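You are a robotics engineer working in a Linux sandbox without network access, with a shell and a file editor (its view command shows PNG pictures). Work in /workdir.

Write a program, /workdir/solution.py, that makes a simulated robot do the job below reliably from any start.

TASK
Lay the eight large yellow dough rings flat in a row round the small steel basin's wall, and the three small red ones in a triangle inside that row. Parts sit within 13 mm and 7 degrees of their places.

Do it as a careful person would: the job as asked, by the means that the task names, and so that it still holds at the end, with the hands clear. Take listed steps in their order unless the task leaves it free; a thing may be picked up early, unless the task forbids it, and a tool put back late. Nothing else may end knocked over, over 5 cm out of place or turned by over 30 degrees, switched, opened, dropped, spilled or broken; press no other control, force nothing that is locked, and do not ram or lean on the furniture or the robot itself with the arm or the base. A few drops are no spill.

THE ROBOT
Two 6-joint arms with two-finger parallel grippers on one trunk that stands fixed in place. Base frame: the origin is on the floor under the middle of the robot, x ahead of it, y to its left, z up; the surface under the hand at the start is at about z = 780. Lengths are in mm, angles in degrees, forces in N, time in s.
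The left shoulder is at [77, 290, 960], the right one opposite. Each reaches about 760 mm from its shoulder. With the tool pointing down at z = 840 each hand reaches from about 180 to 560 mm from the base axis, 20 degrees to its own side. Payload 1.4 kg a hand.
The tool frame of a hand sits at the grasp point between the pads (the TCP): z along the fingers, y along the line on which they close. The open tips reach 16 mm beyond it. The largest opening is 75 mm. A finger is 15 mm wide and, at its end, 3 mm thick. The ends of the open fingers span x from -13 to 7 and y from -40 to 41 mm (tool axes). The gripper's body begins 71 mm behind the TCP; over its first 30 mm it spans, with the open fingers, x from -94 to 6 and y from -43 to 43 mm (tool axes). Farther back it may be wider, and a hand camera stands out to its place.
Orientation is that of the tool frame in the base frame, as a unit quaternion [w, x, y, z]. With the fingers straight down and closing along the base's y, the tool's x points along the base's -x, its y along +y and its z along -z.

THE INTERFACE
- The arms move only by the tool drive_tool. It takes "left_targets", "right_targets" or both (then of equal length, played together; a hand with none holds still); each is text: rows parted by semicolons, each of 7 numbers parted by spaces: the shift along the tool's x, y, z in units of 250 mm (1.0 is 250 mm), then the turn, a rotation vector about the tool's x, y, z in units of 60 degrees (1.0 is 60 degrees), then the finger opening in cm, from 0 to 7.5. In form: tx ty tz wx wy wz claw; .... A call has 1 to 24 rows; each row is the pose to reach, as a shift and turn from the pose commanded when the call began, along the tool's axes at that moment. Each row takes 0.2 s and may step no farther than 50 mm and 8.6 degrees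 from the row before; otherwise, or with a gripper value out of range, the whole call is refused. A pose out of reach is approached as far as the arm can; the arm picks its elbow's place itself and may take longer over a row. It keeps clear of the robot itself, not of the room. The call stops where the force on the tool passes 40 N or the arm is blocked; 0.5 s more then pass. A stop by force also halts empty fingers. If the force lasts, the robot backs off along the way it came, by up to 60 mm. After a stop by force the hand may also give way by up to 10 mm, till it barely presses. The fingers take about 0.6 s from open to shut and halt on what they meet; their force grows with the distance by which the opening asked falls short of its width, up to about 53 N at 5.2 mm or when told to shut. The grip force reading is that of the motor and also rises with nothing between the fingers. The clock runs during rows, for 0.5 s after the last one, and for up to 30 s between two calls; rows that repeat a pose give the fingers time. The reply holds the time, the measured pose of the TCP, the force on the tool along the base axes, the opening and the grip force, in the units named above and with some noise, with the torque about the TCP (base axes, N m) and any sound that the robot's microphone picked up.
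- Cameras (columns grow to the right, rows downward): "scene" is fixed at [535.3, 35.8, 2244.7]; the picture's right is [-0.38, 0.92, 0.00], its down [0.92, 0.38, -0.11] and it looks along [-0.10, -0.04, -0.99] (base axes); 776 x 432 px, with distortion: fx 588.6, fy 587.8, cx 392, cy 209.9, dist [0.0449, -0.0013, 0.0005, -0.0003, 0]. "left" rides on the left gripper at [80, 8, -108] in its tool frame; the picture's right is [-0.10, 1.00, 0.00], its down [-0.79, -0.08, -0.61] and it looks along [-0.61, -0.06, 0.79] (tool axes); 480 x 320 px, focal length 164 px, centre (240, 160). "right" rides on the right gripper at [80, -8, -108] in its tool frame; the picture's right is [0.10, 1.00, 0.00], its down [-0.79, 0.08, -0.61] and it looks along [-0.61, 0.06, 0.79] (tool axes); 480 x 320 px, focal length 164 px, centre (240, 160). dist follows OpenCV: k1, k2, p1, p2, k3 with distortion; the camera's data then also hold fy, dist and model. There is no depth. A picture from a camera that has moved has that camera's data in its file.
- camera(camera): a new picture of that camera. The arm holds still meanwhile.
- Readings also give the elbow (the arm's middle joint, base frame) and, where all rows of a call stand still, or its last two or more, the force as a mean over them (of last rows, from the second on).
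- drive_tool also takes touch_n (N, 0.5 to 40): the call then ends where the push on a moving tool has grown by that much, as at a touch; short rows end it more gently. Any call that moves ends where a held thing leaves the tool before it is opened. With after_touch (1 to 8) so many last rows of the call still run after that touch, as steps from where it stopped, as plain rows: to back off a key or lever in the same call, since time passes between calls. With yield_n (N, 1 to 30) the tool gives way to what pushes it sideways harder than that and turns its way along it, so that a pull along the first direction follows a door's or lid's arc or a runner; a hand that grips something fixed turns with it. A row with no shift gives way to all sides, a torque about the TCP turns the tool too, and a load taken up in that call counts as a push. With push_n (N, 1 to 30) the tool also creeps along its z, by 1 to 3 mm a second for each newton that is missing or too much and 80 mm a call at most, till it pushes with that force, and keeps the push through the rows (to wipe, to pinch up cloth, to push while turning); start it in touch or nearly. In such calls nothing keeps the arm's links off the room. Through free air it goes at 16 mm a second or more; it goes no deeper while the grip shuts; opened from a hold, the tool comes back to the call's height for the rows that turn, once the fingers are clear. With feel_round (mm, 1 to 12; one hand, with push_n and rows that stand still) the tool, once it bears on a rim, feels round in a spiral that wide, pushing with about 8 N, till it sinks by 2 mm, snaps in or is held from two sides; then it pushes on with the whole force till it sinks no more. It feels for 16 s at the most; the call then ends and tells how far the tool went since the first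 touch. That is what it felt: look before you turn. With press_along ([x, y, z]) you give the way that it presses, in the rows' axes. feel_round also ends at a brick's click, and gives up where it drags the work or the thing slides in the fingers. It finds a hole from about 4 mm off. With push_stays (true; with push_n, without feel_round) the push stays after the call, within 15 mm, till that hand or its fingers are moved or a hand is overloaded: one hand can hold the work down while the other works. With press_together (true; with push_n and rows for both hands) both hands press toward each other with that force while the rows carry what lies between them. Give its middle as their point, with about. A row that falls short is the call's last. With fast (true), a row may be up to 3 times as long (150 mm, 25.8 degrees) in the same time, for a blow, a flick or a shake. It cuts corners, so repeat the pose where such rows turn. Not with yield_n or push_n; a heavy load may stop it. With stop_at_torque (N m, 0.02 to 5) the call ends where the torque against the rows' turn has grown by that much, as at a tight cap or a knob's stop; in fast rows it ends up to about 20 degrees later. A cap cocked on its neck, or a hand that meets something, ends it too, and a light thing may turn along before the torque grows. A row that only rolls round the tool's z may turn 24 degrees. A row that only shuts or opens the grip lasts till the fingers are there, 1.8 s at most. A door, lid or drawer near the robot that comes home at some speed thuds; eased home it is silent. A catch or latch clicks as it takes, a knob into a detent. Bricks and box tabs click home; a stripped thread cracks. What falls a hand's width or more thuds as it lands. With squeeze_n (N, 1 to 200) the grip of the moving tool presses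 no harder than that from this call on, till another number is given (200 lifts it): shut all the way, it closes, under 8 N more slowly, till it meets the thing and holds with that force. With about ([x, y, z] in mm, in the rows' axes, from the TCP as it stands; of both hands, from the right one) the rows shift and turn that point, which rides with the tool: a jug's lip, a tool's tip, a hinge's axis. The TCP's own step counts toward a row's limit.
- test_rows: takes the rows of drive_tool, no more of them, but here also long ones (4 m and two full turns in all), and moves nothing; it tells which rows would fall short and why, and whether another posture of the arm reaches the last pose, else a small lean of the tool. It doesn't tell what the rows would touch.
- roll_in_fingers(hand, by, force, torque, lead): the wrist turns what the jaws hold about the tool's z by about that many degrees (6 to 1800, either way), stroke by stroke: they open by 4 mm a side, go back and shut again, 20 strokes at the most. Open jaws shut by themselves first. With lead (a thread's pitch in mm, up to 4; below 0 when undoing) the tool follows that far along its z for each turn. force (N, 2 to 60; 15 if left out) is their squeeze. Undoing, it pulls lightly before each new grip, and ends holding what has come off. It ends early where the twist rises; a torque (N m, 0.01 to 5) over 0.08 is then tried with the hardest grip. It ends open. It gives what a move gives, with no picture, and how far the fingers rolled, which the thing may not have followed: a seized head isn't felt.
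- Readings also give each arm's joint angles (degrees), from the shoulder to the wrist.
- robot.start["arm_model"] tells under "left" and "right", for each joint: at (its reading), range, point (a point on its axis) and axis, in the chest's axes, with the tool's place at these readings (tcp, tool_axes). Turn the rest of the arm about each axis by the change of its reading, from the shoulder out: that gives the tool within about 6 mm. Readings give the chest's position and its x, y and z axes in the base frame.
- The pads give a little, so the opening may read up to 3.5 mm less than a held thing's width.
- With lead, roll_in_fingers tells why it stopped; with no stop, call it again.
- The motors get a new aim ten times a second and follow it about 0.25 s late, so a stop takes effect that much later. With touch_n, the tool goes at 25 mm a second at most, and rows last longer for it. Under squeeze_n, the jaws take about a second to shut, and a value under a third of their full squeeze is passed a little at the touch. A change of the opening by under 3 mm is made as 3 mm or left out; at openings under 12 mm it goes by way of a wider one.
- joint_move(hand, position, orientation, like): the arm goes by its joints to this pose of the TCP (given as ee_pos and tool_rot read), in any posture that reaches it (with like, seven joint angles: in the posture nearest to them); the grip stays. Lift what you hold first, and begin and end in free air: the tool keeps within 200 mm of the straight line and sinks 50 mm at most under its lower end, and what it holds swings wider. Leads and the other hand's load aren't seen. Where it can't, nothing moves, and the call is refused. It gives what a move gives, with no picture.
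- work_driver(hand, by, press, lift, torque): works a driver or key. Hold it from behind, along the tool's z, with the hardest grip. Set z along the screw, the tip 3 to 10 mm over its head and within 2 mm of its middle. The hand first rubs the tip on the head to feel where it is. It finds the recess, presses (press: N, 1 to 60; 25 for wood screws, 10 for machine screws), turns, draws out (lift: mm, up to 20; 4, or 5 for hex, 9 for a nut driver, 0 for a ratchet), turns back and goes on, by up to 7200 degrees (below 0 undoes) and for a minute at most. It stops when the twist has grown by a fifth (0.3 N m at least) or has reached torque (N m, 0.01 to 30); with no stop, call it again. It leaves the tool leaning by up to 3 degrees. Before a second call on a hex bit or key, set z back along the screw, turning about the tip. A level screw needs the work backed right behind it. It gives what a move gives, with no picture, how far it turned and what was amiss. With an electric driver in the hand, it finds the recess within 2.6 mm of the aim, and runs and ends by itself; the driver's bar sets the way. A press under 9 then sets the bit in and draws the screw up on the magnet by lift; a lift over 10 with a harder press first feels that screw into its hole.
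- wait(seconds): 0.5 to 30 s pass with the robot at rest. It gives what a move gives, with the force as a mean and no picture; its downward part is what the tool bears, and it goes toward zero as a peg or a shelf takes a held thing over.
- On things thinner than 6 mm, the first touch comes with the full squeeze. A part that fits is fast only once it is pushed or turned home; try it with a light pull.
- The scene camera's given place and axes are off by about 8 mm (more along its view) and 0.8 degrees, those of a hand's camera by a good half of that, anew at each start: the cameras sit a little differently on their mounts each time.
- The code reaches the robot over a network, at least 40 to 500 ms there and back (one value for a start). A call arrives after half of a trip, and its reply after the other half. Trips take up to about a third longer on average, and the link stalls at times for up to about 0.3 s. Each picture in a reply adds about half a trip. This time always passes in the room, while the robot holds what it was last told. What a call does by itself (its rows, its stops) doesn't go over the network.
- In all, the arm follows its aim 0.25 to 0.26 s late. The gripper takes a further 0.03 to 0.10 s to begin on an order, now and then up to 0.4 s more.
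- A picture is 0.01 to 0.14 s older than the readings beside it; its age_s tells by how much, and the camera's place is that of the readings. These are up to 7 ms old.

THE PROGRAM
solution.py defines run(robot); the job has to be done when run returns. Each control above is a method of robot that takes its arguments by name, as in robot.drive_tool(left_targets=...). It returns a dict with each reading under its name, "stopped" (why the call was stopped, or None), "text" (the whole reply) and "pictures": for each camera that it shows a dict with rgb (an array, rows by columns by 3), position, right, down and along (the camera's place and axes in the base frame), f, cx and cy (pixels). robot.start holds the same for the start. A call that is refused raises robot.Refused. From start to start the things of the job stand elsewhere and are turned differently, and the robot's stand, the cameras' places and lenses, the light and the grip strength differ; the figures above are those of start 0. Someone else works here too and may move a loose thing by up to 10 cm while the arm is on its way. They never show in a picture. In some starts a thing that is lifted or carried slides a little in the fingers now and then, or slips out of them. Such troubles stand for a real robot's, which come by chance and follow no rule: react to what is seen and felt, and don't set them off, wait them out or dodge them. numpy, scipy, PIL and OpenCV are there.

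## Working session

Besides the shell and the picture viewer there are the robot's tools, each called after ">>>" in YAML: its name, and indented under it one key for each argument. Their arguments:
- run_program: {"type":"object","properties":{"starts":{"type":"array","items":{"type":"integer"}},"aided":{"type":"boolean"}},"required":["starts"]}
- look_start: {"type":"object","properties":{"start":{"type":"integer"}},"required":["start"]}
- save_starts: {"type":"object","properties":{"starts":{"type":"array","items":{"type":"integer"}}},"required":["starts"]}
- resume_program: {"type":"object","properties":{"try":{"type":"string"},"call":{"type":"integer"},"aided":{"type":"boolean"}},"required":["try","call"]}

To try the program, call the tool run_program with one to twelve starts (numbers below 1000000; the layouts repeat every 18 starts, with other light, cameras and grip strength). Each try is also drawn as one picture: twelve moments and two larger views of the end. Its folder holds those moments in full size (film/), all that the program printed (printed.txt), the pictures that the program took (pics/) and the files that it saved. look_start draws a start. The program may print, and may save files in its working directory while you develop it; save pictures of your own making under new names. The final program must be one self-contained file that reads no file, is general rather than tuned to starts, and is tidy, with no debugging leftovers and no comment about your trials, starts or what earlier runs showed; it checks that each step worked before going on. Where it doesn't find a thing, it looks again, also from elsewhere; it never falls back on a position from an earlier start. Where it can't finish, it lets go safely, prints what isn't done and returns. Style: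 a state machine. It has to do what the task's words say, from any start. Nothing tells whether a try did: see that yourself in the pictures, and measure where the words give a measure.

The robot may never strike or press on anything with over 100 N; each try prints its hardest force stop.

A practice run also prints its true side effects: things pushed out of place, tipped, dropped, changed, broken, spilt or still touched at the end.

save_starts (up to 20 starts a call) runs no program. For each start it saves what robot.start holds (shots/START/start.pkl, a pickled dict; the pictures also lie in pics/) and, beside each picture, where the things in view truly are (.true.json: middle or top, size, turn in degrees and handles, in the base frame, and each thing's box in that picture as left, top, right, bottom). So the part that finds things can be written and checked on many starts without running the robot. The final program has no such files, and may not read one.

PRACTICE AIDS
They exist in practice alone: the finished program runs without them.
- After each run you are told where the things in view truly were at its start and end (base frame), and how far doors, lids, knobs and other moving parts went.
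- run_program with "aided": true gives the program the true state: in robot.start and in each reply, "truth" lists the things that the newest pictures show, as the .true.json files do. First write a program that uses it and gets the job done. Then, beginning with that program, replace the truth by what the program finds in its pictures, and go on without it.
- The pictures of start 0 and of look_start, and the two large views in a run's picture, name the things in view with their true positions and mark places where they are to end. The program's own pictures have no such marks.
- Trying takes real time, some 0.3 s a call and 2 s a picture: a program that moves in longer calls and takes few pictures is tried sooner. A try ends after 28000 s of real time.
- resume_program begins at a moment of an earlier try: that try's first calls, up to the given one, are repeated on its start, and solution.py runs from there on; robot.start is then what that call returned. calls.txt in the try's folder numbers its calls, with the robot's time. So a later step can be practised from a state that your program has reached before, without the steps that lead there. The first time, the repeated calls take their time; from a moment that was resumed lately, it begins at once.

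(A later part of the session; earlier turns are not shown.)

```bash
cd /workdir/dev; cat p3_plan.py
```

```text
# ---------------------------------------------------------------------------- the table

def opened(mask, size):
    """A mask without its parts that are narrower than so many cells."""
    return ndimage.binary_opening(mask, np.ones((size, size)))


def cells_of(mask):
    return np.argwhere(mask)[:, ::-1].astype(np.int32)


class Table:
    """What a scene picture shows: the basin, the boards, the rings and any other things."""

    def __init__(self, view, basin):
        self.basin = basin                    # the middle of its rim
        self.phase = dict.fromkeys(COUNT, 0.0)            # how the row and the triangle are turned
        grid = self.grid = Grid(*WORKSPACE)
        yellowness, redness, light = (np.nan_to_num(grid.resample(view, image, BOARD_Z))
                                      for image in (view.yellowness, view.redness, view.rgb[..., 1]))
        cloth = (yellowness > view.cloth - 0.13) & (abs(redness) < 0.1)
        redness -= np.median(redness[cloth])
        cloth &= (redness > -0.03) | (light > 0.8 * np.median(light[cloth]))
        top = np.zeros(cloth.shape, np.uint8)
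        cv2.fillConvexPoly(top, cv2.convexHull(cells_of(opened(cloth, 7))), 1)
        covered = (top == 1) & ~cloth & (apart(grid.xy, basin[:2]) > RIM_RADIUS + 10) & (redness < 0.3)

        wood = opened(covered & (redness > 0.04) & (yellowness < view.cloth - 0.1), 4)
        grain = ndimage.gaussian_gradient_magnitude(light, 1) / (light + 1)
        labels, count = ndimage.label(wood)
        boards = np.zeros(wood.shape, np.uint8)
        for label in range(1, count + 1):
            part = labels == label
            box = cv2.minAreaRect(cells_of(part))
            plain = np.median(grain[part]) < 0.032
            if plain and min(box[1]) * grid.CELL > 60 and part.sum() > 0.45 * np.prod(box[1]):
                cv2.fillConvexPoly(boards, np.int32(np.round(16 * cv2.boxPoints(box))), 1, shift=4)
        outside, inside = (ndimage.distance_transform_edt(boards == value) for value in (0, 1))
        self.off_board = ndimage.gaussian_filter((outside - inside) * grid.CELL, 1.5)
        others = opened(covered & (self.off_board > 8), 15) | (light == 0)      # or what is out of sight
        self.others = ndimage.binary_dilation(others, iterations=12)

        self.rings = []
        for ring in find_rings(view, grid, self.resting, (30, 30, 1.5), 6.0):
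            if self.lacks(ring.kind):
                self.rings.append(self.resting(ring.kind, ring.centre))

    def inherit(self, earlier):
        """Take over what was known of the rings that have not moved, or that this picture misses."""
        for old in earlier.rings:
            ring = self.ring_at(old.kind, old.centre)
            if ring:
                ring.faulty, ring.tries = old.faulty, old.tries
                if old.examined:
                    ring.centre[2], ring.normal, ring.examined = old.centre[2], old.normal, True
            elif self.lacks(old.kind):
                self.rings.append(old)
        for kind, phase in earlier.phase.items():
            centres = [ring.centre for ring in self.rings if ring.kind == kind and self.holds(ring.centre)]
            self.phase[kind] = max([phase] + [bearing(centre - self.basin) for centre in centres], key=lambda turned:
                                   sum(apart(self.places(kind, turned), c).min() < TOLERANCE for c in centres))

    def take_in(self, seen):
        """Bring the rings up to date with those that a hand camera has seen."""
        for ring in seen:
            known = self.ring_at(ring.kind, ring.centre)
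            if known:
                known.centre = at_height(ring.centre, known.centre[2])
            else:
                self.rings.append(self.resting(ring.kind, ring.centre))

    def ring_at(self, kind, point):
        return next((ring for ring in self.rings if ring.kind == kind and apart(ring.centre, point) < 8), None)

    def lacks(self, kind):
        return sum(ring.kind == kind for ring in self.rings) < COUNT[kind]

    def holds(self, point):
        """Whether a point lies over the basin."""
        return apart(point, self.basin) < RIM_RADIUS

    def resting(self, kind, point):
        """A ring as it would lie at a point: flat, or leaning on a board's edge."""
        point = at_height(point, TABLE_Z + TUBE)
        beyond = self.grid.look_up(self.off_board, point)
        if self.holds(point):
            return Ring(kind, at_height(point, FLOOR_Z + TUBE))
        if beyond < 0:
            return Ring(kind, at_height(point, BOARD_Z + TUBE))
        if beyond > RADIUS[kind] + 2:
            return Ring(kind, point)
        around = spokes(UP, 12)
        away = unit(self.grid.look_up(self.off_board, point + 8 * around) @ around)
        lean = np.arctan2(BOARD_Z - TABLE_Z, RADIUS[kind] + beyond)
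        return Ring(kind, point + UP * RADIUS[kind] * np.sin(lean), UP * np.cos(lean) + away * np.sin(lean))

    def seat(self, ring, normal):
        """Set how a ring leans, and with that how high its middle lies."""
        if angle_between(normal, UP) < 10:
            ring.normal, base = UP, self.height(ring.centre + 8 * spokes(UP, 4)).max()
        else:
            ring.normal, base = normal, self.height(ring.centre + ring.radius * unit(at_height(normal, 0)))
        ring.centre = at_height(ring.centre, base + TUBE + ring.radius * norm(ring.normal[:2]))
        ring.examined = True

    def height(self, points):
        """Of the floor, board or cloth under points."""
        outside = np.where(self.grid.look_up(self.off_board, points) < 3, BOARD_Z, TABLE_Z)
        return np.where(self.holds(points), FLOOR_Z, outside)

    def wall_distance(self, points):
        """From points to the basin's wall, taken in a section through its middle."""
        foot, top = np.array([FLOOR_RADIUS + RIM_TUBE, FLOOR_Z]), np.array([RIM_RADIUS, RIM_Z])
        offset = np.stack([apart(points, self.basin), points[..., 2]], -1) - foot
        part = np.clip(offset @ (top - foot) / np.sum((top - foot) ** 2), 0, 1)
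        return norm(offset - part[..., None] * (top - foot)) - RIM_TUBE

    def places(self, kind, phase=None):
        """Where the rings of a kind belong."""
        angles = (self.phase[kind] if phase is None else phase) + 360 * np.arange(COUNT[kind]) / COUNT[kind]
        return at_height(self.basin, FLOOR_Z + TUBE) + PATTERN[kind] * heading(angles)

    def is_placed(self, ring):
        return not ring.faulty and apart(self.places(ring.kind), ring.centre).min() < TOLERANCE

    def free_places(self, kind):
        """The places that still want a ring, the farthest from the robot first."""
        placed = [ring for ring in self.rings if ring.kind == kind and self.is_placed(ring)]
        free = [place for place in self.places(kind) if all(apart(place, ring.centre) > TOLERANCE for ring in placed)]
        return sorted(free, key=lambda place: -norm(place[:2]))

    def gaps(self, kind, points, but=None):
        """For a ring at each point: its gap to the basin's wall (first) and to each other ring."""
        outer = RADIUS[kind] + TUBE
        wall = np.where(self.holds(points), FLOOR_RADIUS - outer - apart(points, self.basin), 50.0)
        return np.array([wall] + [apart(points, ring.centre) - outer - ring.radius - TUBE
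                                  for ring in self.rings if ring is not but])

    def roomiest(self, kind, place, but=None):
        """The point near a place that leaves a ring room all round, and its least gap."""
        steps = np.arange(-6, 6.1, 0.5)
        shifts = corners((steps, steps, [0]))
        shifts = shifts[norm(shifts) <= 6]
        gaps = self.gaps(kind, place + shifts, but)
        best = np.argmin(excess(1 - gaps[0], 1) + excess(3 - gaps[1:], 1).sum(0) + excess(norm(shifts), 2))
        return place + shifts[best], gaps[:, best].min()

    def spare_spots(self, kind, but=None):
        """Points on the bare boards and in the basin where a ring can be laid aside."""
        cells = self.grid.xy[::12, ::12][self.off_board[::12, ::12] < -RADIUS[kind] - 8]
        spots = [at_height(cell, BOARD_Z + TUBE) for cell in cells]
        spots += [at_height(self.basin, FLOOR_Z + TUBE) + shift
                  for shift in np.vstack([np.zeros(3), 30 * spokes(UP, 6), 60 * spokes(UP, 12)])]
        return [spot for spot in spots if self.gaps(kind, spot, but).min() > 8]


# ---------------------------------------------------------------------------- planning

APPROACH_OPENING, PINCH_OPENING, RELEASE_OPENING = 23.0, 11.0, 17.0
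DETOUR_COST = 6.0                             # of laying a ring down on the way
WRIST_ANGLES = corners((np.arange(-42, 19, 6), np.arange(-30, 31, 10), np.arange(-110, 111, 10)))
SIDES = np.repeat([-1, 1], len(WRIST_ANGLES))
POSTURES = np.tile(posture(0.0, *WRIST_ANGLES.T), (2, 1, 1))


@dataclass
class Grips:
    """Ways for a hand to pinch a ring's wall; each field has one entry for each way."""
    rotation: np.ndarray
    position: np.ndarray
    side: np.ndarray                          # -1 or 1: the finger that is outside the ring
    normal: np.ndarray                        # the ring's normal in the tool frame
    cost: np.ndarray

    def __getitem__(self, index):
        return Grips(*(values[index] for values in vars(self).values()))

    def best(self, count):
        order = np.argsort(self.cost)[:count]
        return self[order[np.isfinite(self.cost[order])]]


def find_grips(arm, table, ring, picking, but):
    """The ways to take a ring where it lies, or to lay one there; but is the ring that moves."""
    rotation = about(2, bearing(ring.centre - arm.kinematics.base)) @ POSTURES
    closing, normal = rotation[:, :, 1], ring.normal @ rotation
    outward = SIDES[:, None] * unit(closing - np.outer(normal[:, 1], ring.normal))
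    pinch = ring.centre + ring.radius * outward

    # The fingers go as far past the middle of the strand as the surface under it lets them.
    ends = np.array([(x - PINCH_X, y, 0) for x in FINGER[0, 1:3] for y in (-8.5, 8.5)]) @ rotation.swapaxes(1, 2)
    surface = np.maximum(*(table.height(pinch[:, None] + spread * ends) for spread in (1.0, 1.5)))
    if ring.tilt < 10:
        surface = np.maximum(surface - 12 * (ring.centre[2] > BOARD_Z), ring.centre[2] - TUBE)
    room = ((pinch[:, None] + ends)[..., 2] - surface).min(1) / -rotation[:, 2, 2]
    depth = np.minimum(room, 5.0)
    position = pinch - np.einsum("nij,nj->ni", rotation, np.outer(FINGER[0, 0] - depth, UP) + (PINCH_X, 0, 0))

    slant = abs(np.degrees(np.arcsin(np.clip(normal[:, :2], -1, 1))))
    cost = excess(angle_between(-rotation[:, :, 2], UP), 30)
    if picking:
        to_camera = unit(arm.mount - FINGERTIP)
        cost += excess(slant[:, 0], 30) + excess(slant[:, 1], 20) + excess(4 - depth, 1.5)
        cost += excess(angle_between(normal, to_camera) - 45, 12)
        cost[(depth < 1.8) | (slant.max(1) > 36)] = np.inf
    else:
        cost += excess(-depth, 3)
    above = position + (TRAVEL_Z + 5 - pinch[:, 2:]) * UP
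    cost += np.maximum(arm.strain(position, rotation), arm.strain(above, rotation))
    grips = Grips(rotation, position, SIDES, normal, cost).best(1600)

    opening = APPROACH_OPENING if picking else RELEASE_OPENING
    hand = np.vstack([np.stack([finger(opening, -1), finger(opening, 1)], 1).reshape(-1, 3),
                      corners(BODY), corners(CAMERA), corners(WRIST)])
    points = grips.position[:, None] + hand @ grips.rotation.swapaxes(1, 2)
    tips, upper = points[:, hand[:, 2] > -12], points[:, hand[:, 2] < -12]
    clear = (upper[..., 2] - table.height(upper)).min(1) - 10
    if apart(ring.centre, table.basin) < RIM_RADIUS + 150:
        clear = np.minimum(clear, table.wall_distance(points).min(1))
    for other in table.rings:
        if other is not but and apart(other.centre, ring.centre) < 90:
            clear = np.minimum(clear, other.distance(tips).min(1))
    over_others = table.grid.look_up(table.others, points).sum(1)
    grips.cost += np.where(clear > 0.5, excess(8 - clear, 3), np.inf) + np.sqrt(4 * over_others)
    return grips.best(400)


def pair_up(picks, drops):
    """The cheapest pick for any of the drops, and that cost; a ring keeps its slant in the fingers."""
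    if not len(picks.cost) or not len(drops.cost):
        return None, np.inf
    slant = np.degrees(np.arccos(np.clip(picks.normal @ drops.normal.T, -1, 1)))
    cost = picks.cost[:, None] + drops.cost + excess(slant, 10)
    cost[(picks.side[:, None] != drops.side) | (slant > 40)] = np.inf
    best = np.argmin(cost.min(1))
    return picks[best], cost[best].min()


@dataclass
class Transfer:
    """A ring's way to a place."""
    arm: Arm
    ring: Ring
    place: np.ndarray
    grip: Grips
    cost: float


def cheapest(transfers):
    best = min(transfers, key=lambda transfer: transfer.cost, default=None)
    return best if best and np.isfinite(best.cost) else None


def plan_transfer(arms, table, rings, place):
    """The best transfer of one of these rings to a place, or to a spot on the way there; or None.

    With place None, the ring is only to be laid aside.
    """
    kind, moved = rings[0].kind, rings[0] if len(rings) == 1 else None
    picks = {(arm, ring): find_grips(arm, table, ring, True, ring) for arm in arms for ring in rings}

    def grips_at(point, picking):
        return {arm: find_grips(arm, table, Ring(kind, point), picking, moved) for arm in arms}

    def transfers_to(point, drops, extra):
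        for (arm, ring), ways in picks.items():
            grip, cost = pair_up(ways, drops[arm])
            yield Transfer(arm, ring, point, grip, cost + extra + 2 * ring.tries * (moved is None))

    options = []
    if place is not None:
        drops = grips_at(place, False)
        options = list(transfers_to(place, drops, 0.0))
        if cheapest(options) and cheapest(options).cost < DETOUR_COST + 1:
            return cheapest(options)
    spots = [spot for spot in table.spare_spots(kind, moved) if all(apart(spot, r.centre) > 20 for r in rings)]
    spots = [spot for spot in spots if place is not None or not table.holds(spot)]
    shared = sorted(spots, key=lambda spot: max(apart(spot, arm.kinematics.base) for arm in arms))[:6]
    for spot in shared + sorted(spots, key=lambda spot: apart(spot, rings[0].centre))[:3]:
        onward = 0.0
        if place is not None:
            onward = min(pair_up(ways, drops[arm])[1] for arm, ways in grips_at(spot, True).items())
        options += transfers_to(spot, grips_at(spot, False), onward + DETOUR_COST)
    return cheapest(options)


def plan_drop(arm, table, side, place):
    """The tool's axes for laying the held ring flat at a place, or None."""
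    drops = find_grips(arm, table, Ring(arm.held.kind, place), False, None)
    slant = angle_between(drops.normal, arm.held.normal)
    drops.cost += np.where((drops.side == side) & (slant < 45), excess(slant, 10), np.inf)
    return next(iter(drops.best(1).rotation), None)


def viewpoint(arm, table, point, roll):
    """A pose from which the hand camera sees a point just beyond the fingers, or None."""
    pitch, yaw, turned = corners((np.arange(-40, 11, 5), [-15, 0, 15], roll + np.arange(-60, 61, 20))).T
    rotation = posture(bearing(point - arm.kinematics.base), pitch, yaw, turned)
    sight = arm.mount + 270 * arm.mount_axes @ unit(np.array([0, -0.27, 1]))
    position = point - rotation @ sight
    slant = angle_between(rotation @ (arm.mount - sight), UP)
    cost = arm.strain(position, rotation) + excess(slant, 25) + excess(abs(turned - roll), 25) + excess(abs(yaw), 15)
    cost[(position[:, 2] < TRAVEL_Z + 25) | (apart(position, arm.kinematics.base) < 200)] = np.inf
    if table:
        hand = position[:, None] + np.vstack([corners(BODY), corners(CAMERA)]) @ rotation.swapaxes(1, 2)
        cost += table.grid.look_up(table.others, hand).sum(1)
    best = np.argmin(cost)
    return (position[best], rotation[best]) if np.isfinite(cost[best]) else None
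```

```bash
cd /workdir/dev; cat p4_job.py p5_dbg.py
```

```text
# ---------------------------------------------------------------------------- the job

State = Enum("State", "SURVEY CALIBRATE SEARCH DECIDE APPROACH GRASP CARRY LAY INSPECT RECOVER FINISH DONE")
MOST_VISITS = {State.SURVEY: 70, State.CARRY: 80, State.INSPECT: 70, State.RECOVER: 20}
MOST_TRIES = 8                                # for each ring
LOW = 14.0                                    # the last look is taken from so far above


def match(seen, known):
    """Pair the things that a hand camera shows with known ones, allowing for a common shift."""
    pairs = [(a, b) for a in seen for b in known if a.kind == b.kind and apart(a.centre, b.centre) < 90]
    if not pairs:
        return []
    shifts = np.array([b.centre - a.centre for a, b in pairs])
    agree = apart(shifts[:, None], shifts) < 15
    best = np.argmax(agree.sum(1) - norm(shifts) / 40)
    return [pair for pair, fits in zip(pairs, agree[best]) if fits]


class Job:
    """The state machine: each state is a method that returns the next state."""

    def __init__(self, robot):
        self.robot = robot
        self.arms = [Arm(robot, side) for side in ("left", "right")]
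        self.table = None
        self.transfer = None                  # the one under way
        self.rotation = self.target = None    # how and where its ring is to be set down
        self.tried_places = []
        self.searched = set()
        self.calibrated = self.verified = False

    def run(self):
        state, visits = State.SURVEY, Counter()
        while state is not State.DONE:
            visits[state] += 1
            if visits[state] > MOST_VISITS.get(state, np.inf):
                state = State.FINISH
            dbg("==", state.name)  #DBG
            try:
                state = getattr(self, state.name.lower())()
            except (Stopped, self.robot.Refused) as reason:
                print(f"{state.name.lower()} was cut short: {reason}")
                state = State.RECOVER

    # Finding things

    def survey(self):
        """With both arms out of the way, see what lies where."""
        for arm in self.arms:
            arm.park()
            arm.refit()
        for _ in range(3):
            view = View(self.robot.camera(camera="scene")["pictures"]["scene"])
            basin = find_basin(view, Grid(*WORKSPACE), (30, 30, 1.5))
            if basin is not None:
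                break
        else:
            basin = self.seek_basin()
        if basin is None:
            print("The basin is nowhere to be seen.")
            self.table = None
            return State.FINISH
        table = Table(view, at_height(basin, RIM_Z))
        if self.table:
            table.inherit(self.table)
        self.table = table
        dbg_table(table)  #DBG
        return State.DECIDE if self.calibrated else State.CALIBRATE

    def sweep(self):
        """Hand camera pictures of all the table within reach, each with a grid for its middle."""
        for arm in self.arms:
            inward = -np.sign(arm.kinematics.base[1])
            for azimuth, radius in ((35, 380), (30, 560), (0, 540), (0, 350), (-25, 380)):
                point = at_height(arm.kinematics.base + radius * heading(inward * azimuth), TABLE_Z)
                pose = viewpoint(arm, self.table, point, 0.0)
                if pose:
                    arm.travel(*pose)
                    yield arm.look(), Grid(point - 200, point + 200)
            arm.park()

    def seek_basin(self):
        basins = (find_basin(view, grid, (30, 30, 5)) for view, grid in self.sweep())
        return next((basin for basin in basins if basin is not None), None)

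    def search(self):
        """Look with the hand cameras for rings that the scene camera doesn't show."""
        table = self.table
        for view, grid in self.sweep():
            for ring in find_rings(view, grid, table.resting, (30, 30, 8), 30.0):
                near = any(other.kind == ring.kind and apart(other.centre, ring.centre) < 15 for other in table.rings)
                if table.lacks(ring.kind) and not near:
                    table.seat(ring, ring.normal)
                    table.rings.append(replace(ring, sightings=[]))
            if not any(map(table.lacks, COUNT)):
                break
        return State.SURVEY

    def calibrate(self):
        """Learn how each arm's readings and camera sit in the scene camera's frame."""
        table = self.table
        known = table.rings + [Ring("steel", table.basin)]
        for arm in self.arms:
            own = [ring.centre for ring in table.rings if ring.centre[1] * arm.kinematics.base[1] > 0]
            middle = np.mean(own, 0) if own else at_height(arm.kinematics.base + (380, 0, 0), BOARD_Z)
            errors = []
            for point, roll in ((table.basin, 0), (middle, -60), (middle, 60), ((middle + table.basin) / 2, 0)):
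                pose = viewpoint(arm, table, point, roll)
                if not pose:
                    continue
                arm.open(75.0, 75.0)
                arm.travel(*pose)
                view, grid = arm.look(), Grid(point - 230, point + 230)
                arm.open(12.0, 12.0)
                errors.append(arm.mount_error(view, arm.look()))
                seen = find_rings(view, grid, table.resting, (30, 30, 30), 15.0)
                rim = find_basin(view, grid, (30, 30, 30))
                pairs = match(seen + ([] if rim is None else [Ring("steel", rim)]), known)
                for a, b in pairs:
                    arm.note(view, a.centre, b.centre)
                arm.refit()
                dbg(arm.side, "seen", len(seen), "rim", rim, "pairs", len(pairs), "mount", errors[-1], "offsets", arm.offsets, arm.shift)  #DBG
                dbg("   ", [np.round(a.centre - b.centre, 1).tolist() for a, b in pairs])  #DBG
            errors = [error for error in errors if error is not None]
            if errors:
                arm.mount = arm.mount + np.median(errors, 0)
            arm.park()
        self.calibrated = True
        return State.SURVEY

    # Choosing

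    def decide(self):
        """Choose the next transfer: the yellow row first, and rings astray in the basin before others."""
        table = self.table
        for kind in COUNT:
            places = table.free_places(kind)
            loose = [ring for ring in table.rings
                     if ring.kind == kind and not table.is_placed(ring) and ring.tries < MOST_TRIES]
            strays = [ring for ring in loose if table.holds(ring.centre)]
            outside = [ring for ring in loose if ring not in strays]
            choices = [([ring], place) for ring in strays for place in places + [None]]
            choices += [(outside, place) for place in places if outside]
            for rings, place in choices:
                if place is None or table.roomiest(kind, place, rings[0])[1] > -3:
                    self.transfer = plan_transfer(self.arms, table, rings, place)
                    if self.transfer:
                        dbg_transfer(self.transfer, place)  #DBG
                        return State.APPROACH
            if places and table.lacks(kind) and kind not in self.searched:
                self.searched.add(kind)
                return State.SEARCH
            if places and loose and self.make_room(kind, places[0]):
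                return State.DECIDE
        self.transfer = None
        return State.FINISH if self.verified else State.INSPECT

    def make_room(self, kind, place):
        """Mark the placed ring that crowds a place most for laying anew; tells whether there is one."""
        gaps = self.table.gaps(kind, place)[1:]
        crowding = [(gap, ring) for gap, ring in zip(gaps, self.table.rings)
                    if gap < 0 and self.table.is_placed(ring) and ring.tries < MOST_TRIES]
        if crowding:
            min(crowding, key=lambda entry: entry[0])[1].faulty = True
        return bool(crowding)

    # Picking up

    def approach(self):
        """Hover over the ring and see how it lies; plan anew where that is not as was thought."""
        arm, ring = self.transfer.arm, self.transfer.ring
        ring.tries += 1
        arm.open(APPROACH_OPENING)
        for _ in range(4):
            grip, normal, height = self.transfer.grip, ring.normal, ring.centre[2]
            arm.hover(grip.position, grip.rotation)
            view = arm.look()
            seen = locate_ring(view, ring, 15.0, (10, 10, 5))
            dbg_seen("hover", arm, ring, seen)  #DBG
            if seen is None:
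                self.table.rings.remove(ring)
                break
            self.table.seat(ring, seen.normal)
            arm.note(view, seen.centre, ring.centre)
            arm.anchor(view, seen.centre, ring.centre)
            ring.sightings = [(view, ring.centre)] + seen.sightings[1:]
            if angle_between(normal, ring.normal) < 5 and abs(height - ring.centre[2]) < 2:
                return State.GRASP
            self.transfer = plan_transfer([arm], self.table, [ring], self.transfer.place)
            if not self.transfer:
                break
            dbg_transfer(self.transfer, None)  #DBG
        return State.SURVEY

    def grasp(self):
        """Lower the fingers astride the ring's wall, pinch it and lift it."""
        arm, ring, grip = self.transfer.arm, self.transfer.ring, self.transfer.grip
        axis = grip.rotation[:, 2]
        arm.step(grip.position - LOW * axis, grip.rotation)
        view = arm.look()
        seen = locate_ring(view, ring, 7.5, (5, 5, 3), 8.0)
        dbg_seen("low", arm, ring, seen)  #DBG
        if seen:
            arm.anchor(view, seen.centre, ring.centre)
            arm.mend(grip.position - LOW * axis, grip.rotation, 3.0)
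            error = arm.step(grip.position + axis, grip.rotation, touching=True)
            dbg("  down", error @ grip.rotation)  #DBG
            if norm(error) < 5.5 and arm.pinch(WALL_WIDTH[ring.kind]):
                dbg("  pinch", arm.opening, arm.width, arm.squeeze)  #DBG
                arm.held = ring.in_tool(grip.position + axis * (1 + error @ axis), grip.rotation)
                self.table.rings.remove(ring)
                self.tried_places, self.verified = [], False
                arm.refit()
                arm.rise()
                self.check_hand()
                return State.CARRY
        arm.open(APPROACH_OPENING)
        arm.rise(LOW)
        return State.SURVEY

    def check_hand(self):
        """See how the ring sits in the fingers; returns the picture, with that ring masked."""
        arm = self.transfer.arm
        view = arm.look()
        seen = locate_ring(view, arm.held.carried(*arm.pose()), 7.5, (4, 4, 3), 6.0)
        dbg_held(arm, seen)  #DBG
        if seen:
            arm.held = seen.in_tool(*arm.pose())
        elif arm.squeeze < 1.2:
            raise Stopped("the ring is not in the fingers")
        ring = arm.held.carried(*arm.pose())
        view.hide(ring.centre + (ring.radius + TUBE) * spokes(ring.normal, 16), 4)
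        return view

    # Setting down

    def carry(self):
        """Bring the ring over its place."""
        arm, place = self.transfer.arm, self.transfer.place
        self.rotation = plan_drop(arm, self.table, self.transfer.grip.side, place)
        if self.rotation is not None:
            arm.hover(arm.laying(place, self.rotation), self.rotation)
            if self.line_up():
                return State.LAY
        return self.divert()

    def line_up(self):
        """Look at the place and its neighbours, and choose the very point; tells whether all is well."""
        arm, place, table = self.transfer.arm, self.transfer.place, self.table
        view = self.check_hand()
        if table.holds(place):
            rim = locate_basin(view, table.basin, 10.0, (6, 6, 3))
            dbg("  rim", None if rim is None else rim - table.basin)  #DBG
            if rim is None or apart(rim, table.basin) > 15:
                return False
            arm.note(view, rim, table.basin)
            arm.anchor(view, rim, table.basin)
        seen = find_rings(view, Grid(place - 100, place + 100), table.resting, (6, 6, 1.5), 5.0)
        dbg_neighbours(table, seen)  #DBG
        table.take_in(seen)
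        self.target, gap = table.roomiest(arm.held.kind, place)
        dbg("  target", self.target - place, "gap %.1f" % gap)  #DBG
        return gap > -4

    def divert(self):
        """The place can't be used: head for a spare spot on a board instead."""
        transfer, table = self.transfer, self.table
        self.tried_places.append(transfer.place)
        spots = [spot for spot in table.spare_spots(transfer.ring.kind) if not table.holds(spot)
                 and all(apart(spot, tried) > 30 for tried in self.tried_places)]
        if not spots:
            self.put_back()
            return State.SURVEY
        transfer.place = min(spots, key=lambda spot: apart(spot, transfer.ring.centre))
        transfer.arm.refit()
        return State.CARRY

    def lay(self):
        """Lower the ring, look once more, set it down and let go."""
        arm = self.transfer.arm
        arm.step(arm.laying(self.target, self.rotation) + LOW * UP, self.rotation)
        if not self.line_up():
            arm.rise()
            return self.divert()
        position = arm.laying(self.target, self.rotation)
        arm.mend(position + LOW * UP, self.rotation, 2.5)
        arm.mend(position + UP, self.rotation, 1.4)
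        dbg("  laid", arm.pose()[0] - position)  #DBG
        self.table.rings.append(Ring(arm.held.kind, self.target, tries=self.transfer.ring.tries))
        self.let_go(arm)
        return State.INSPECT if self.table.holds(self.target) else State.SURVEY

    def put_back(self):
        """Set the held ring down where it was taken from."""
        arm, grip = self.transfer.arm, self.transfer.grip
        arm.refit()
        arm.hover(grip.position, grip.rotation)
        arm.step(grip.position + 3 * UP, grip.rotation, touching=True)
        self.let_go(arm)

    @staticmethod
    def let_go(arm):
        arm.held = None
        arm.open(RELEASE_OPENING, RELEASE_OPENING)
        arm.rise(LOW)

    # Checking

    def basin_views(self, arm):
        """Pictures of the basin: from where the hand is, if it is there, then from two sides."""
        if not arm.parked:
            yield arm.look()
        for roll in (-50, 50):
            pose = viewpoint(arm, self.table, at_height(self.table.basin, FLOOR_Z), roll)
            if pose:
                arm.travel(*pose)
                yield arm.look()

    def inspect(self):
        """Check that the ring just laid and its neighbours lie flat; at the end, that all do."""
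        table = self.table
        if self.transfer:
            arm, middle, radius = self.transfer.arm, self.target, 30
        else:
            arm = min(self.arms, key=lambda arm: apart(arm.kinematics.base, table.basin))
            middle, radius, self.verified = table.basin, RIM_RADIUS, True
        rings = [ring for ring in table.rings if apart(ring.centre, middle) < radius]
        seen = {ring: replace(ring, sightings=[]) for ring in rings}
        for count, view in enumerate(self.basin_views(arm)):
            rim = locate_basin(view, table.basin, 10.0, (6, 6, 3))
            if rim is not None:
                arm.anchor(view, rim, table.basin)
            for ring in rings:
                seen[ring] = locate_ring(view, seen[ring], 7.5, (5, 5, 3), 20.0) or seen[ring]
                dbg_inspect(table, ring, seen[ring])  #DBG
            if self.transfer and all(ring.sightings and ring.tilt < 5 for ring in seen.values()):
                break
        for ring in rings:
            if not seen[ring].sightings:
                table.rings.remove(ring)
            elif seen[ring].tilt > 6 and table.gaps(ring.kind, seen[ring].centre, ring).min() < 1:
                ring.faulty = True
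                table.seat(ring, seen[ring].normal)
        return State.SURVEY

    def recover(self):
        """After a stop: get clear, and go on with the ring if it is still in the fingers."""
        for arm in self.arms:
            if arm.held and arm.squeeze > 1.2:
                arm.rise()
                return self.divert()
            if not arm.parked:
                arm.held = None
                arm.open(max(arm.opening, RELEASE_OPENING))
                arm.rise()
        return State.SURVEY

    def finish(self):
        """Leave the hands empty and clear, and say what is not done."""
        for arm in self.arms:
            try:
                if arm.held:
                    self.put_back()
                arm.park()
            except (Stopped, self.robot.Refused) as reason:
                print(f"The {arm.side} hand could not be brought clear: {reason}")
        missing = {kind: len(self.table.free_places(kind)) if self.table else count for kind, count in COUNT.items()}
        for kind, count in missing.items():
            if count:
                print(f"Not done: {count} of the {COUNT[kind]} {kind} rings are not flat in their places.")
        if not any(missing.values()):
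            print("All rings lie in their places." if self.verified else "The last check was not made.")
        return State.DONE


def run(robot):
    Job(robot).run()


# ---- development wrapper
import pickle, time, traceback
np.set_printoptions(precision=1, suppress=True, linewidth=200)
_L = {"log": [], "truth": {}, "clock": 0.0, "f": None, "t0": time.time()}

def dbg(*a):
    if _L["f"] is None: _L["f"] = open("dbg.txt", "w")
    if a and a[0] == "==": a = a + ("t=%.0f call=%d" % (_L["clock"], len(_L["log"])),)
    print(*a, file=_L["f"], flush=True)

def _true(kind, point):
    """True ring nearest to a table-frame point; returns it with its centre in the table frame."""
    off = _L.get("off")
    c = [x for x in _L["truth"].get("last", []) if "dough ring" in x["name"] and kind in x["name"]]
    if off is None or not c: return None
    x = min(c, key=lambda x: apart(off(np.array(x["centre"])), point))
    return off(np.array(x["centre"])), x["tilt"]

def dbg_table(t):
    T = _L["truth"].get("last", [])
    s = ""
    b = [x for x in T if "small steel basin" in x["name"]]
    if b:
        b = np.array(b[0]["centre"]); d = at_height(t.basin - b, 0)
        B = np.array([x["centre"] for x in T if "dough ring" in x["name"]]); A = np.array([r.centre for r in t.rings])
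        if "off" not in _L:
            D = apart(A[:, None], B + d); j = D.argmin(1); ok = D.min(1) < 25
            za, zb = A[ok, 0] + 1j * A[ok, 1], B[j[ok], 0] + 1j * B[j[ok], 1]
            k = np.linalg.lstsq(np.c_[zb, np.ones(len(zb))], za, rcond=None)[0]
            _L["off"] = lambda p: np.array([(k[0] * (p[0] + 1j * p[1]) + k[1]).real, (k[0] * (p[0] + 1j * p[1]) + k[1]).imag, p[2]])
            dbg("  scene scale %.4f turn %.2f" % (abs(k[0]), np.angle(k[0], deg=True)))
        s = "basin err %s TRUE " % (t.basin - _L["off"](b))[:2] + " ".join("r%.1f/a%.0f/z%.1f/t%.0f" % (apart(c, b), bearing(c - b), c[2], x["tilt"]) for x in T if "dough ring" in x["name"] for c in [np.array(x["centre"])] if apart(c, b) < 119)
    dbg("  table", t.basin[:2], len(t.rings), "placed", sum(map(t.is_placed, t.rings)), "phase", {k: round(float(v)) for k, v in t.phase.items()}, s)
    dbg("   in basin", " ".join("r%.1f/a%.0f%s" % (apart(r.centre, t.basin), bearing(r.centre - t.basin), "F" * r.faulty) for r in t.rings if t.holds(r.centre)))

def dbg_transfer(t, place):
    a = t.arm; j = a.solve(t.grip.position, t.grip.rotation); w = (a.kinematics.gearing @ j + a.kinematics.zero)[3:]
    dbg("  transfer", a.side, t.ring.kind, t.ring.centre, "tilt %.0f" % t.ring.tilt, "->", t.place, "" if place is None or place is t.place else "RELAY", "cost %.1f" % t.cost, "side", t.grip.side, "wrist", w, "tries", t.ring.tries)

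def dbg_seen(tag, arm, ring, seen):
    x = _true(ring.kind, ring.centre)
    dbg(" ", tag, "NONE" if seen is None else "d %s tilt %.0f dir %.0f q %.2f" % (seen.centre - ring.centre, seen.tilt, bearing(seen.normal), seen.quality), "guess tilt %.0f dir %.0f" % (ring.tilt, bearing(ring.normal)), "" if x is None else "true d %s tilt %.0f" % (x[0] - ring.centre, x[1]))

def dbg_held(arm, seen):
    p, R = arm.pose(); h = seen.in_tool(p, R) if seen else None
    x = _true(arm.held.kind, arm.held.carried(p, R).centre)
    dbg("  held", arm.held.centre, np.degrees(np.arcsin(arm.held.normal[:2])), "->", "NONE" if h is None else "%s %s q %.2f tilt %.0f" % (h.centre, np.degrees(np.arcsin(h.normal[:2])), seen.quality, seen.tilt), "sq %.1f" % arm.squeeze, "" if x is None else "true %s tilt %.0f" % ((x[0] - p) @ R, x[1]))

def dbg_neighbours(t, seen):
    out = []
    for r in seen:
        x = _true(r.kind, r.centre); k = t.ring_at(r.kind, r.centre)
        out.append("%s%s q%.1f" % ("NEW" if k is None else "", r.centre - (x[0] if x else k.centre if k else 0), r.quality))
    if out: dbg("  near", *out)

def dbg_inspect(t, ring, seen):
    x = _true(ring.kind, ring.centre); R = _L.get("job").rotation
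    dbg("  inspect", ring.kind, "n", len(seen.sightings), "d", seen.centre - ring.centre, "tilt %.1f q %.2f gap %.1f" % (seen.tilt, seen.quality, t.gaps(ring.kind, seen.centre, ring).min()), "" if x is None else "true d %s (tool %s) tilt %.1f" % (x[0] - ring.centre, (x[0] - ring.centre) @ R, x[1]))

class _Spy:
    def __init__(self, robot):
        self._r, self.start, self.Refused = robot, robot.start, robot.Refused
    def __getattr__(self, name):
        def call(**kw):
            r = getattr(self._r, name)(**kw)
            _L["clock"] = r.get("clock", _L["clock"])
            if r.get("truth"):
                T = r["truth"]; _L["truth"]["last"] = T.get("things", T) if isinstance(T, dict) else T
            _L["log"].append((name, kw, r))
            if r.get("stopped"): dbg("  STOPPED", name, r["stopped"])
            return r
        return call

def run(robot):
    try:
        _L["job"] = Job(_Spy(robot)); _L["job"].run()
    except Exception:
        dbg(traceback.format_exc()); print(traceback.format_exc()[-600:])
    finally:
        print("clock %.0f calls %d real %.0f" % (_L["clock"], len(_L["log"]), time.time() - _L["t0"]))
        pickle.dump((robot.start, _L["log"]), open("log.pkl", "wb"))
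```

```bash
cd /workdir; ls runs | tail -20; cat dev/replay.py; cat dev/an_pinch.py; sed -n 1,140p runs/009_start5/dbg.txt | cut -c1-260
```

```text
002_start1
003_start0
004_start5
004_start9
005_start12
006_start5
007_start5
008_start13
008_start5
009_start5
009_start8
"""replay(run) -> module namespace, with a fake robot that feeds the logged replies."""
import pickle,os,sys,numpy as np
class End(BaseException): pass
class Fake:
    class Refused(Exception): pass
    def __init__(s,start,log,upto=10**9): s.start,s.log,s.i,s.upto=start,log,0,upto
    def __getattr__(s,name):
        def call(**kw):
            if s.i>=min(len(s.log),s.upto): raise End()
            n,k,r=s.log[s.i]; assert n==name,(s.i,n,name); s.i+=1; return r
        return call
def load(run):
    d='/workdir/runs/'+run
    ns={'__name__':'sol'}; import types; m=types.ModuleType('sol'); sys.modules['sol']=m
    exec(open(d+'/solution.py').read(),m.__dict__)
    m._L['f']=open('/dev/null','w'); m.print=lambda *a,**k:None
    return m,pickle.load(open(d+'/log.pkl','rb'))
def play(m,data,upto=10**9):
    fake=Fake(*data,upto); m.fake=fake
    job=m._L['job']=m.Job(m._Spy(fake))
    try: job.run()
    except End: pass
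    return job
import pickle,sys,numpy as np,re
np.set_printoptions(precision=1,suppress=True,linewidth=200,sign=' ')
for run in sys.argv[1:]:
    rec,looks=pickle.load(open(f'/workdir/runs/{run}/rec.pkl','rb'))
    i=0
    while i<len(rec):
        if rec[i]['caller']=='pinch':
            d=rec[i-1];s='%4d %s F%s '%(d['call'],d['side'][0],np.array(d['force']))
            while rec[i]['caller']=='pinch':
                e=rec[i];s+=' %.1f:%.1f/%.1f%s'%(e['openings'][-1],e['width'],e['squeeze'],'!'*e['stop']);i+=1
            e=rec[i];s+='  Fz %.1f -> up %.1f/%.1f%s'%(rec[i-1]['force'][2],e['width'],e['squeeze'],'!'*e['stop'])
            e=rec[i+1];s+=' next %.1f/%.1f%s'%(e['width'],e['squeeze'],'!'*e['stop'])
            print(s)
        i+=1
== SURVEY t=0 call=0
  scene scale 1.0101 turn -0.14
  table [465.6 -74.5] 11 placed 0 phase {'yellow': 0, 'red': 0} basin err [0.1 1.4] TRUE 
   in basin 
== CALIBRATE t=10 call=5
left seen 2 rim [454.1 -69.3 815.2] pairs 2 mount [1.2 1.7 1.8] offsets [-0.8  0.1 -0.2  0.   1.4  1.2] [ -1.1 -14.    0.1]
    [[1.6, 3.1, -2.9], [-11.5, 5.2, 0.2]]
left seen 7 rim None pairs 7 mount None offsets [ 0.3  0.3 -0.7 -0.1  0.4  1.9] [ 7.4 -0.6  0.7]
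    [[-11.2, -0.0, -0.4], [-18.8, 0.7, 7.5], [-11.4, 1.3, -1.8], [-3.2, -1.8, -7.8], [-8.6, -1.8, -4.0], [3.0, -8.1, -12.3], [-9.0, 1.6, -4.4]]
left seen 8 rim None pairs 6 mount None offsets [ 0.4 -0.2  0.   0.   0.5  1.6] [11.8 -4.   1.2]
    [[-4.8, 9.8, 12.8], [8.5, 7.5, -2.6], [19.2, 8.2, -7.7], [9.3, 11.0, -3.3], [14.1, 4.6, -3.5], [10.7, 15.3, -4.1]]
left seen 6 rim [465.1 -75.7 816.6] pairs 7 mount None offsets [ 1.1 -0.6  0.5  0.3  0.9  2.5] [14.7 -1.6  2.5]
    [[-0.3, -2.1, 3.9], [7.6, -1.6, -2.2], [7.9, -4.8, -2.6], [21.1, -3.2, -8.1], [12.6, 0.3, -3.5], [2.5, -3.3, 0.8], [-0.4, -1.2, 1.6]]
right seen 1 rim [460.5 -59.5 824. ] pairs 1 mount [0.3 0.9 0.1] offsets [-0.7  0.5  0.4  0.2  0.4 -0. ] [ 5.8 -6.  -0.2]
    [[-5.1, 15.0, 9.0]]
right seen 4 rim None pairs 4 mount None offsets [-1.3 -0.7 -1.2  5.2 -1.9 -1.2] [19.5 -4.6  4.2]
    [[1.7, -15.5, -14.3], [-6.5, -16.6, -6.4], [-2.6, -25.8, -12.5], [3.8, -28.5, -18.2]]
right seen 4 rim None pairs 4 mount None offsets [-0.5 -0.3 -0.4  3.3 -1.1  0.7] [ 16.9 -11.8   2.8]
    [[21.0, 8.7, -12.7], [16.3, 7.4, -5.8], [9.8, 13.2, -5.1], [7.7, 26.8, -4.6]]
right seen 2 rim [466.1 -78.4 820. ] pairs 3 mount [-0.3  2.  -0.7] offsets [ 0.2 -0.1 -1.3  4.9 -0.4  0.8] [ 18.3 -12.6   3. ]
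    [[3.8, -3.9, -4.6], [4.3, -0.6, -2.4], [0.5, -4.0, 5.0]]
== SURVEY t=115 call=54
  table [465.6 -74.5] 11 placed 0 phase {'yellow': 0, 'red': 0} basin err [0.1 1.4] TRUE 
   in basin 
== DECIDE t=115 call=55
  transfer right yellow [401.1 106.  797. ] tilt 0 -> [540.6 -74.5 789. ]  cost 0.0 side 1 wrist [ -3.5  -0.2 104.3] tries 0
== APPROACH t=115 call=55
  hover d [-7.7 -9.7  9.8] tilt 6 dir 18 q 0.91 guess tilt 0 dir 0 true d [ 0.1 -0.9  0. ] tilt 0
== GRASP t=133 call=60
  low d [1.9 2.8 2.2] tilt 3 dir 36 q 0.88 guess tilt 0 dir 0 true d [ 0.1 -0.9 -1. ] tilt 0
  down [-0.5 -1.4 -3.8]
  pinch 11.6 12.1 2.7
  held [ -1.  -22.   13.8] [0. 0.] -> [ -5.8 -18.6  15.4] [ 2.9 -6.3] q 0.92 tilt 7 sq 1.0 true [ -4.3 -21.8  20.1] tilt 0
== CARRY t=144 call=67
  held [ -5.8 -18.6  15.4] [ 2.9 -6.3] -> NONE sq 1.8 true [ -3.2 -21.9  17.1] tilt 5
  rim [-1.9 -2.4  3.6]
  target [0. 0. 0.] gap 1.0
== LAY t=148 call=69
  held [ -5.8 -18.6  15.4] [ 2.9 -6.3] -> NONE sq 1.0 true [ -0.6 -19.6  11.5] tilt 6
== RECOVER t=151 call=71
== SURVEY t=155 call=73
  table [465.6 -74.5] 11 placed 1 phase {'yellow': 0, 'red': 0} basin err [0.2 1.4] TRUE r76.0/a1/z789.0/t0
   in basin r77.3/a1
== DECIDE t=165 call=77
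  transfer left yellow [489.  382.2 797. ] tilt 0 -> [ 518.6 -127.6  789. ]  cost 1.4 side 1 wrist [ -3.9 -11.7  45.8] tries 0
== APPROACH t=165 call=77
  hover d [ 3.2 -1.9  2.2] tilt 2 dir -62 q 0.93 guess tilt 0 dir 0 true d [-0.2  0.5  0. ] tilt 0
== GRASP t=175 call=81
  low d [0.6 0.4 0.1] tilt 2 dir -90 q 0.81 guess tilt 0 dir 0 true d [-0.2  0.5  0. ] tilt 0
  down [-1.1  2.3 -7. ]
== SURVEY t=184 call=86
  table [465.6 -74.4] 11 placed 1 phase {'yellow': 0, 'red': 0} basin err [0.1 1.5] TRUE r76.0/a1/z789.0/t0
   in basin r77.1/a1
== DECIDE t=189 call=89
  transfer left yellow [405.6 291.9 797. ] tilt 0 -> [ 518.6 -127.5  789. ]  cost 1.4 side 1 wrist [ -3.2 -11.7  43.2] tries 0
== APPROACH t=189 call=89
  hover d [ 0.9  0.5 -0.6] tilt 2 dir -156 q 0.91 guess tilt 0 dir 0 true d [0.1 0.  0. ] tilt 0
== GRASP t=200 call=93
  low d [ 1.1  2.2 -0.5] tilt 2 dir 159 q 0.78 guess tilt 0 dir 0 true d [0.1 0.  0. ] tilt 0
  down [ 2.7  0.2 -7.1]
== SURVEY t=209 call=98
  table [465.6 -74.5] 11 placed 1 phase {'yellow': 0, 'red': 0} basin err [0.2 1.4] TRUE r76.0/a1/z789.0/t0
   in basin r77.2/a1
== DECIDE t=214 call=101
  transfer left yellow [499.9 207.3 797. ] tilt 0 -> [ 518.6 -127.5  789. ]  cost 1.4 side 1 wrist [ -3.9 -11.5  46.9] tries 0
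== APPROACH t=214 call=101
  hover d [-0.3  0.   1.8] tilt 3 dir 77 q 0.93 guess tilt 0 dir 0 true d [ 0.6 -0.5  0. ] tilt 0
== GRASP t=226 call=105
  low d [0.6 2.9 0.2] tilt 2 dir 91 q 0.78 guess tilt 0 dir 0 true d [ 0.6 -0.5  0. ] tilt 0
  down [-0.5  0.2 -5.2]
  pinch 11.6 12.0 2.5
  STOPPED drive_tool stopped in row 2 (left hand): the held thing left the tool; the commanded pose is now the measured one
== RECOVER t=235 call=111
== CARRY t=237 call=112
  held [ -1.4 -21.7  20.6] [  5.6 -10.2] -> [ -4.5 -19.7  20.4] [  6.2 -14.3] q 0.90 tilt 6 sq 1.4 true [ -6.1 -20.4  22.3] tilt 1
  near [-1.3 -1.3  0. ] q0.9 [-2.2 -0.4  2.1] q0.8 [-1.4 -0.2  0.4] q0.8
  target [0. 0. 0.] gap 29.9
== LAY t=241 call=114
  held [ -4.5 -19.7  20.4] [  6.2 -14.3] -> [ -5.  -20.   21.2] [  6.7 -14.6] q 0.83 tilt 6 sq 0.6 true [ -4.6 -20.2  21.3] tilt 2
  near [ 0.5 -1.1  0.2] q0.9 [-0.7 -0.4  2.1] q0.8 [-0.2 -0.1  0.5] q0.8
  target [0. 0. 0.] gap 30.4
  laid [ 0.3 -0.6  1.9]
== SURVEY t=251 call=119
  table [465.6 -74.5] 11 placed 1 phase {'yellow': 0, 'red': 0} basin err [0.1 1.4] TRUE r76.0/a1/z789.0/t0
   in basin r77.2/a1
== DECIDE t=256 call=122
  transfer left yellow [496.2 294.2 797. ] tilt 0 -> [ 518.6 -127.5  789. ]  cost 1.4 side 1 wrist [ -3.8 -11.6  46.3] tries 0
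== APPROACH t=256 call=122
  hover d [ 0.7 -0.2  0.2] tilt 3 dir 139 q 0.91 guess tilt 0 dir 0 true d [0.5 0.6 0. ] tilt 0
== GRASP t=268 call=126
  low d [ 0.1  3.  -0.2] tilt 4 dir 132 q 0.82 guess tilt 0 dir 0 true d [0.5 0.6 0. ] tilt 0
  down [ 1.9 -1.3 -5.9]
== SURVEY t=276 call=131
  table [465.6 -74.5] 11 placed 1 phase {'yellow': 0, 'red': 0} basin err [0.1 1.4] TRUE r76.0/a1/z789.0/t0
   in basin r77.2/a1
== DECIDE t=282 call=134
  transfer left yellow [405.6 375.8 797. ] tilt 0 -> [ 518.6 -127.5  789. ]  cost 1.4 side 1 wrist [ -3.2 -11.7  43.2] tries 0
== APPROACH t=282 call=134
  hover d [0.  0.  1.6] tilt 3 dir 91 q 0.91 guess tilt 0 dir 0 true d [-0.7  1.   0. ] tilt 0
== GRASP t=292 call=138
  low d [-0.6  2.2  0.1] tilt 4 dir 93 q 0.75 guess tilt 0 dir 0 true d [-0.7  1.   0. ] tilt 0
  down [ 0.7  0.9 -4.4]
  pinch 11.6 12.0 2.2
  held [ -1.4 -21.7  19.9] [  5.6 -10.2] -> [ -3.7 -19.2  17.7] [  5.4 -14.2] q 0.72 tilt 4 sq 1.0 true [ -3.4 -21.   21.3] tilt 1
== CARRY t=301 call=144
  held [ -3.7 -19.2  17.7] [  5.4 -14.2] -> [ -3.9 -19.5  18.4] [  4.2 -12.4] q 0.86 tilt 5 sq 1.2 true [  0.1 -23.2  23.4] tilt 8
  rim [-1.8  2.6  4.2]
  target [0. 0. 0.] gap 1.0
== LAY t=308 call=147
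  held [ -3.9 -19.5  18.4] [  4.2 -12.4] -> [ -4.6 -19.9  19.3] [  6.4 -13.5] q 0.85 tilt 4 sq 0.9 true [ -1.2 -21.8  18.7] tilt 8
  rim [ 0.1 -0.4 -0.8]
  target [0. 0. 0.] gap 1.0
  laid [ 0.2 -0.3  1. ]
== INSPECT t=322 call=154
  inspect yellow n 1 d [-1.  -1.6  0.5] tilt 4.6 q 0.75 gap 0.6 true d [ 0.2 -3.   0. ] (tool [ 2.7 -1.3  0.7]) tilt 0.0
== SURVEY t=322 call=155
  table [465.3 -74.5] 11 placed 2 phase {'yellow': 0, 'red': 0} basin err [0.9 1.4] TRUE r76.4/a-45/z789.0/t0 r77.0/a1/z789.0/t0
   in basin r76.7/a-46 r77.2/a1
== DECIDE t=332 call=159
  transfer left yellow [412.5 207.2 797. ] tilt 0 -> [518.3 -21.4 789. ]  cost 0.2 side 1 wrist [ -5.8  -1.4 101.1] tries 0
== APPROACH t=332 call=159
  hover d [-2.8  1.2 -0.2] tilt 3 dir 43 q 0.89 guess tilt 0 dir 0 true d [ 0.1 -0.1  0. ] tilt 0
== GRASP t=347 call=163
  low d [0.5 0.7 0.3] tilt 2 dir 82 q 0.83 guess tilt 0 dir 0 true d [ 0.1 -0.1  0. ] tilt 0
  down [-0.6  2.9 -3.7]
  pinch 11.6 10.1 9.9
  held [ -1.1 -21.9  16.8] [ 2.  -5.6] -> NONE sq 0.0 true [ -2.1 -18.3  67.1] tilt 0
== RECOVER t=358 call=170
== SURVEY t=361 call=172
  table [465.3 -74.5] 11 placed 2 phase {'yellow': 0, 'red': 0} basin err [0.9 1.4] TRUE r76.4/a-45/z789.0/t0 r77.0/a1/z789.0/t0
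   in basin r76.7/a-46 r77.8/a1
== DECIDE t=370 call=176
  transfer left yellow [528.6 118.6 797. ] tilt 0 -> [518.3 -21.4 789. ]  cost 0.2 side 1 wrist [ -5.9  -1.1 103.3] tries 0
== APPROACH t=370 call=176
  hover d [-2.3  1.2  0.5] tilt 3 dir 38 q 0.92 guess tilt 0 dir 0 true d [-0.  -0.7  0. ] tilt 0
== GRASP t=385 call=180
  low d [-0.4  0.1  0. ] tilt 2 dir 37 q 0.89 guess tilt 0 dir 0 true d [-0.  -0.7  0. ] tilt 0
  down [-0.4 -0.2 -3. ]
  pinch 11.6 10.5 10.4
  held [ -1.1 -21.9  16.1] [ 2.  -5.6] -> NONE sq 0.1 true [ -0.7 -16.5  64.2] tilt 0
```

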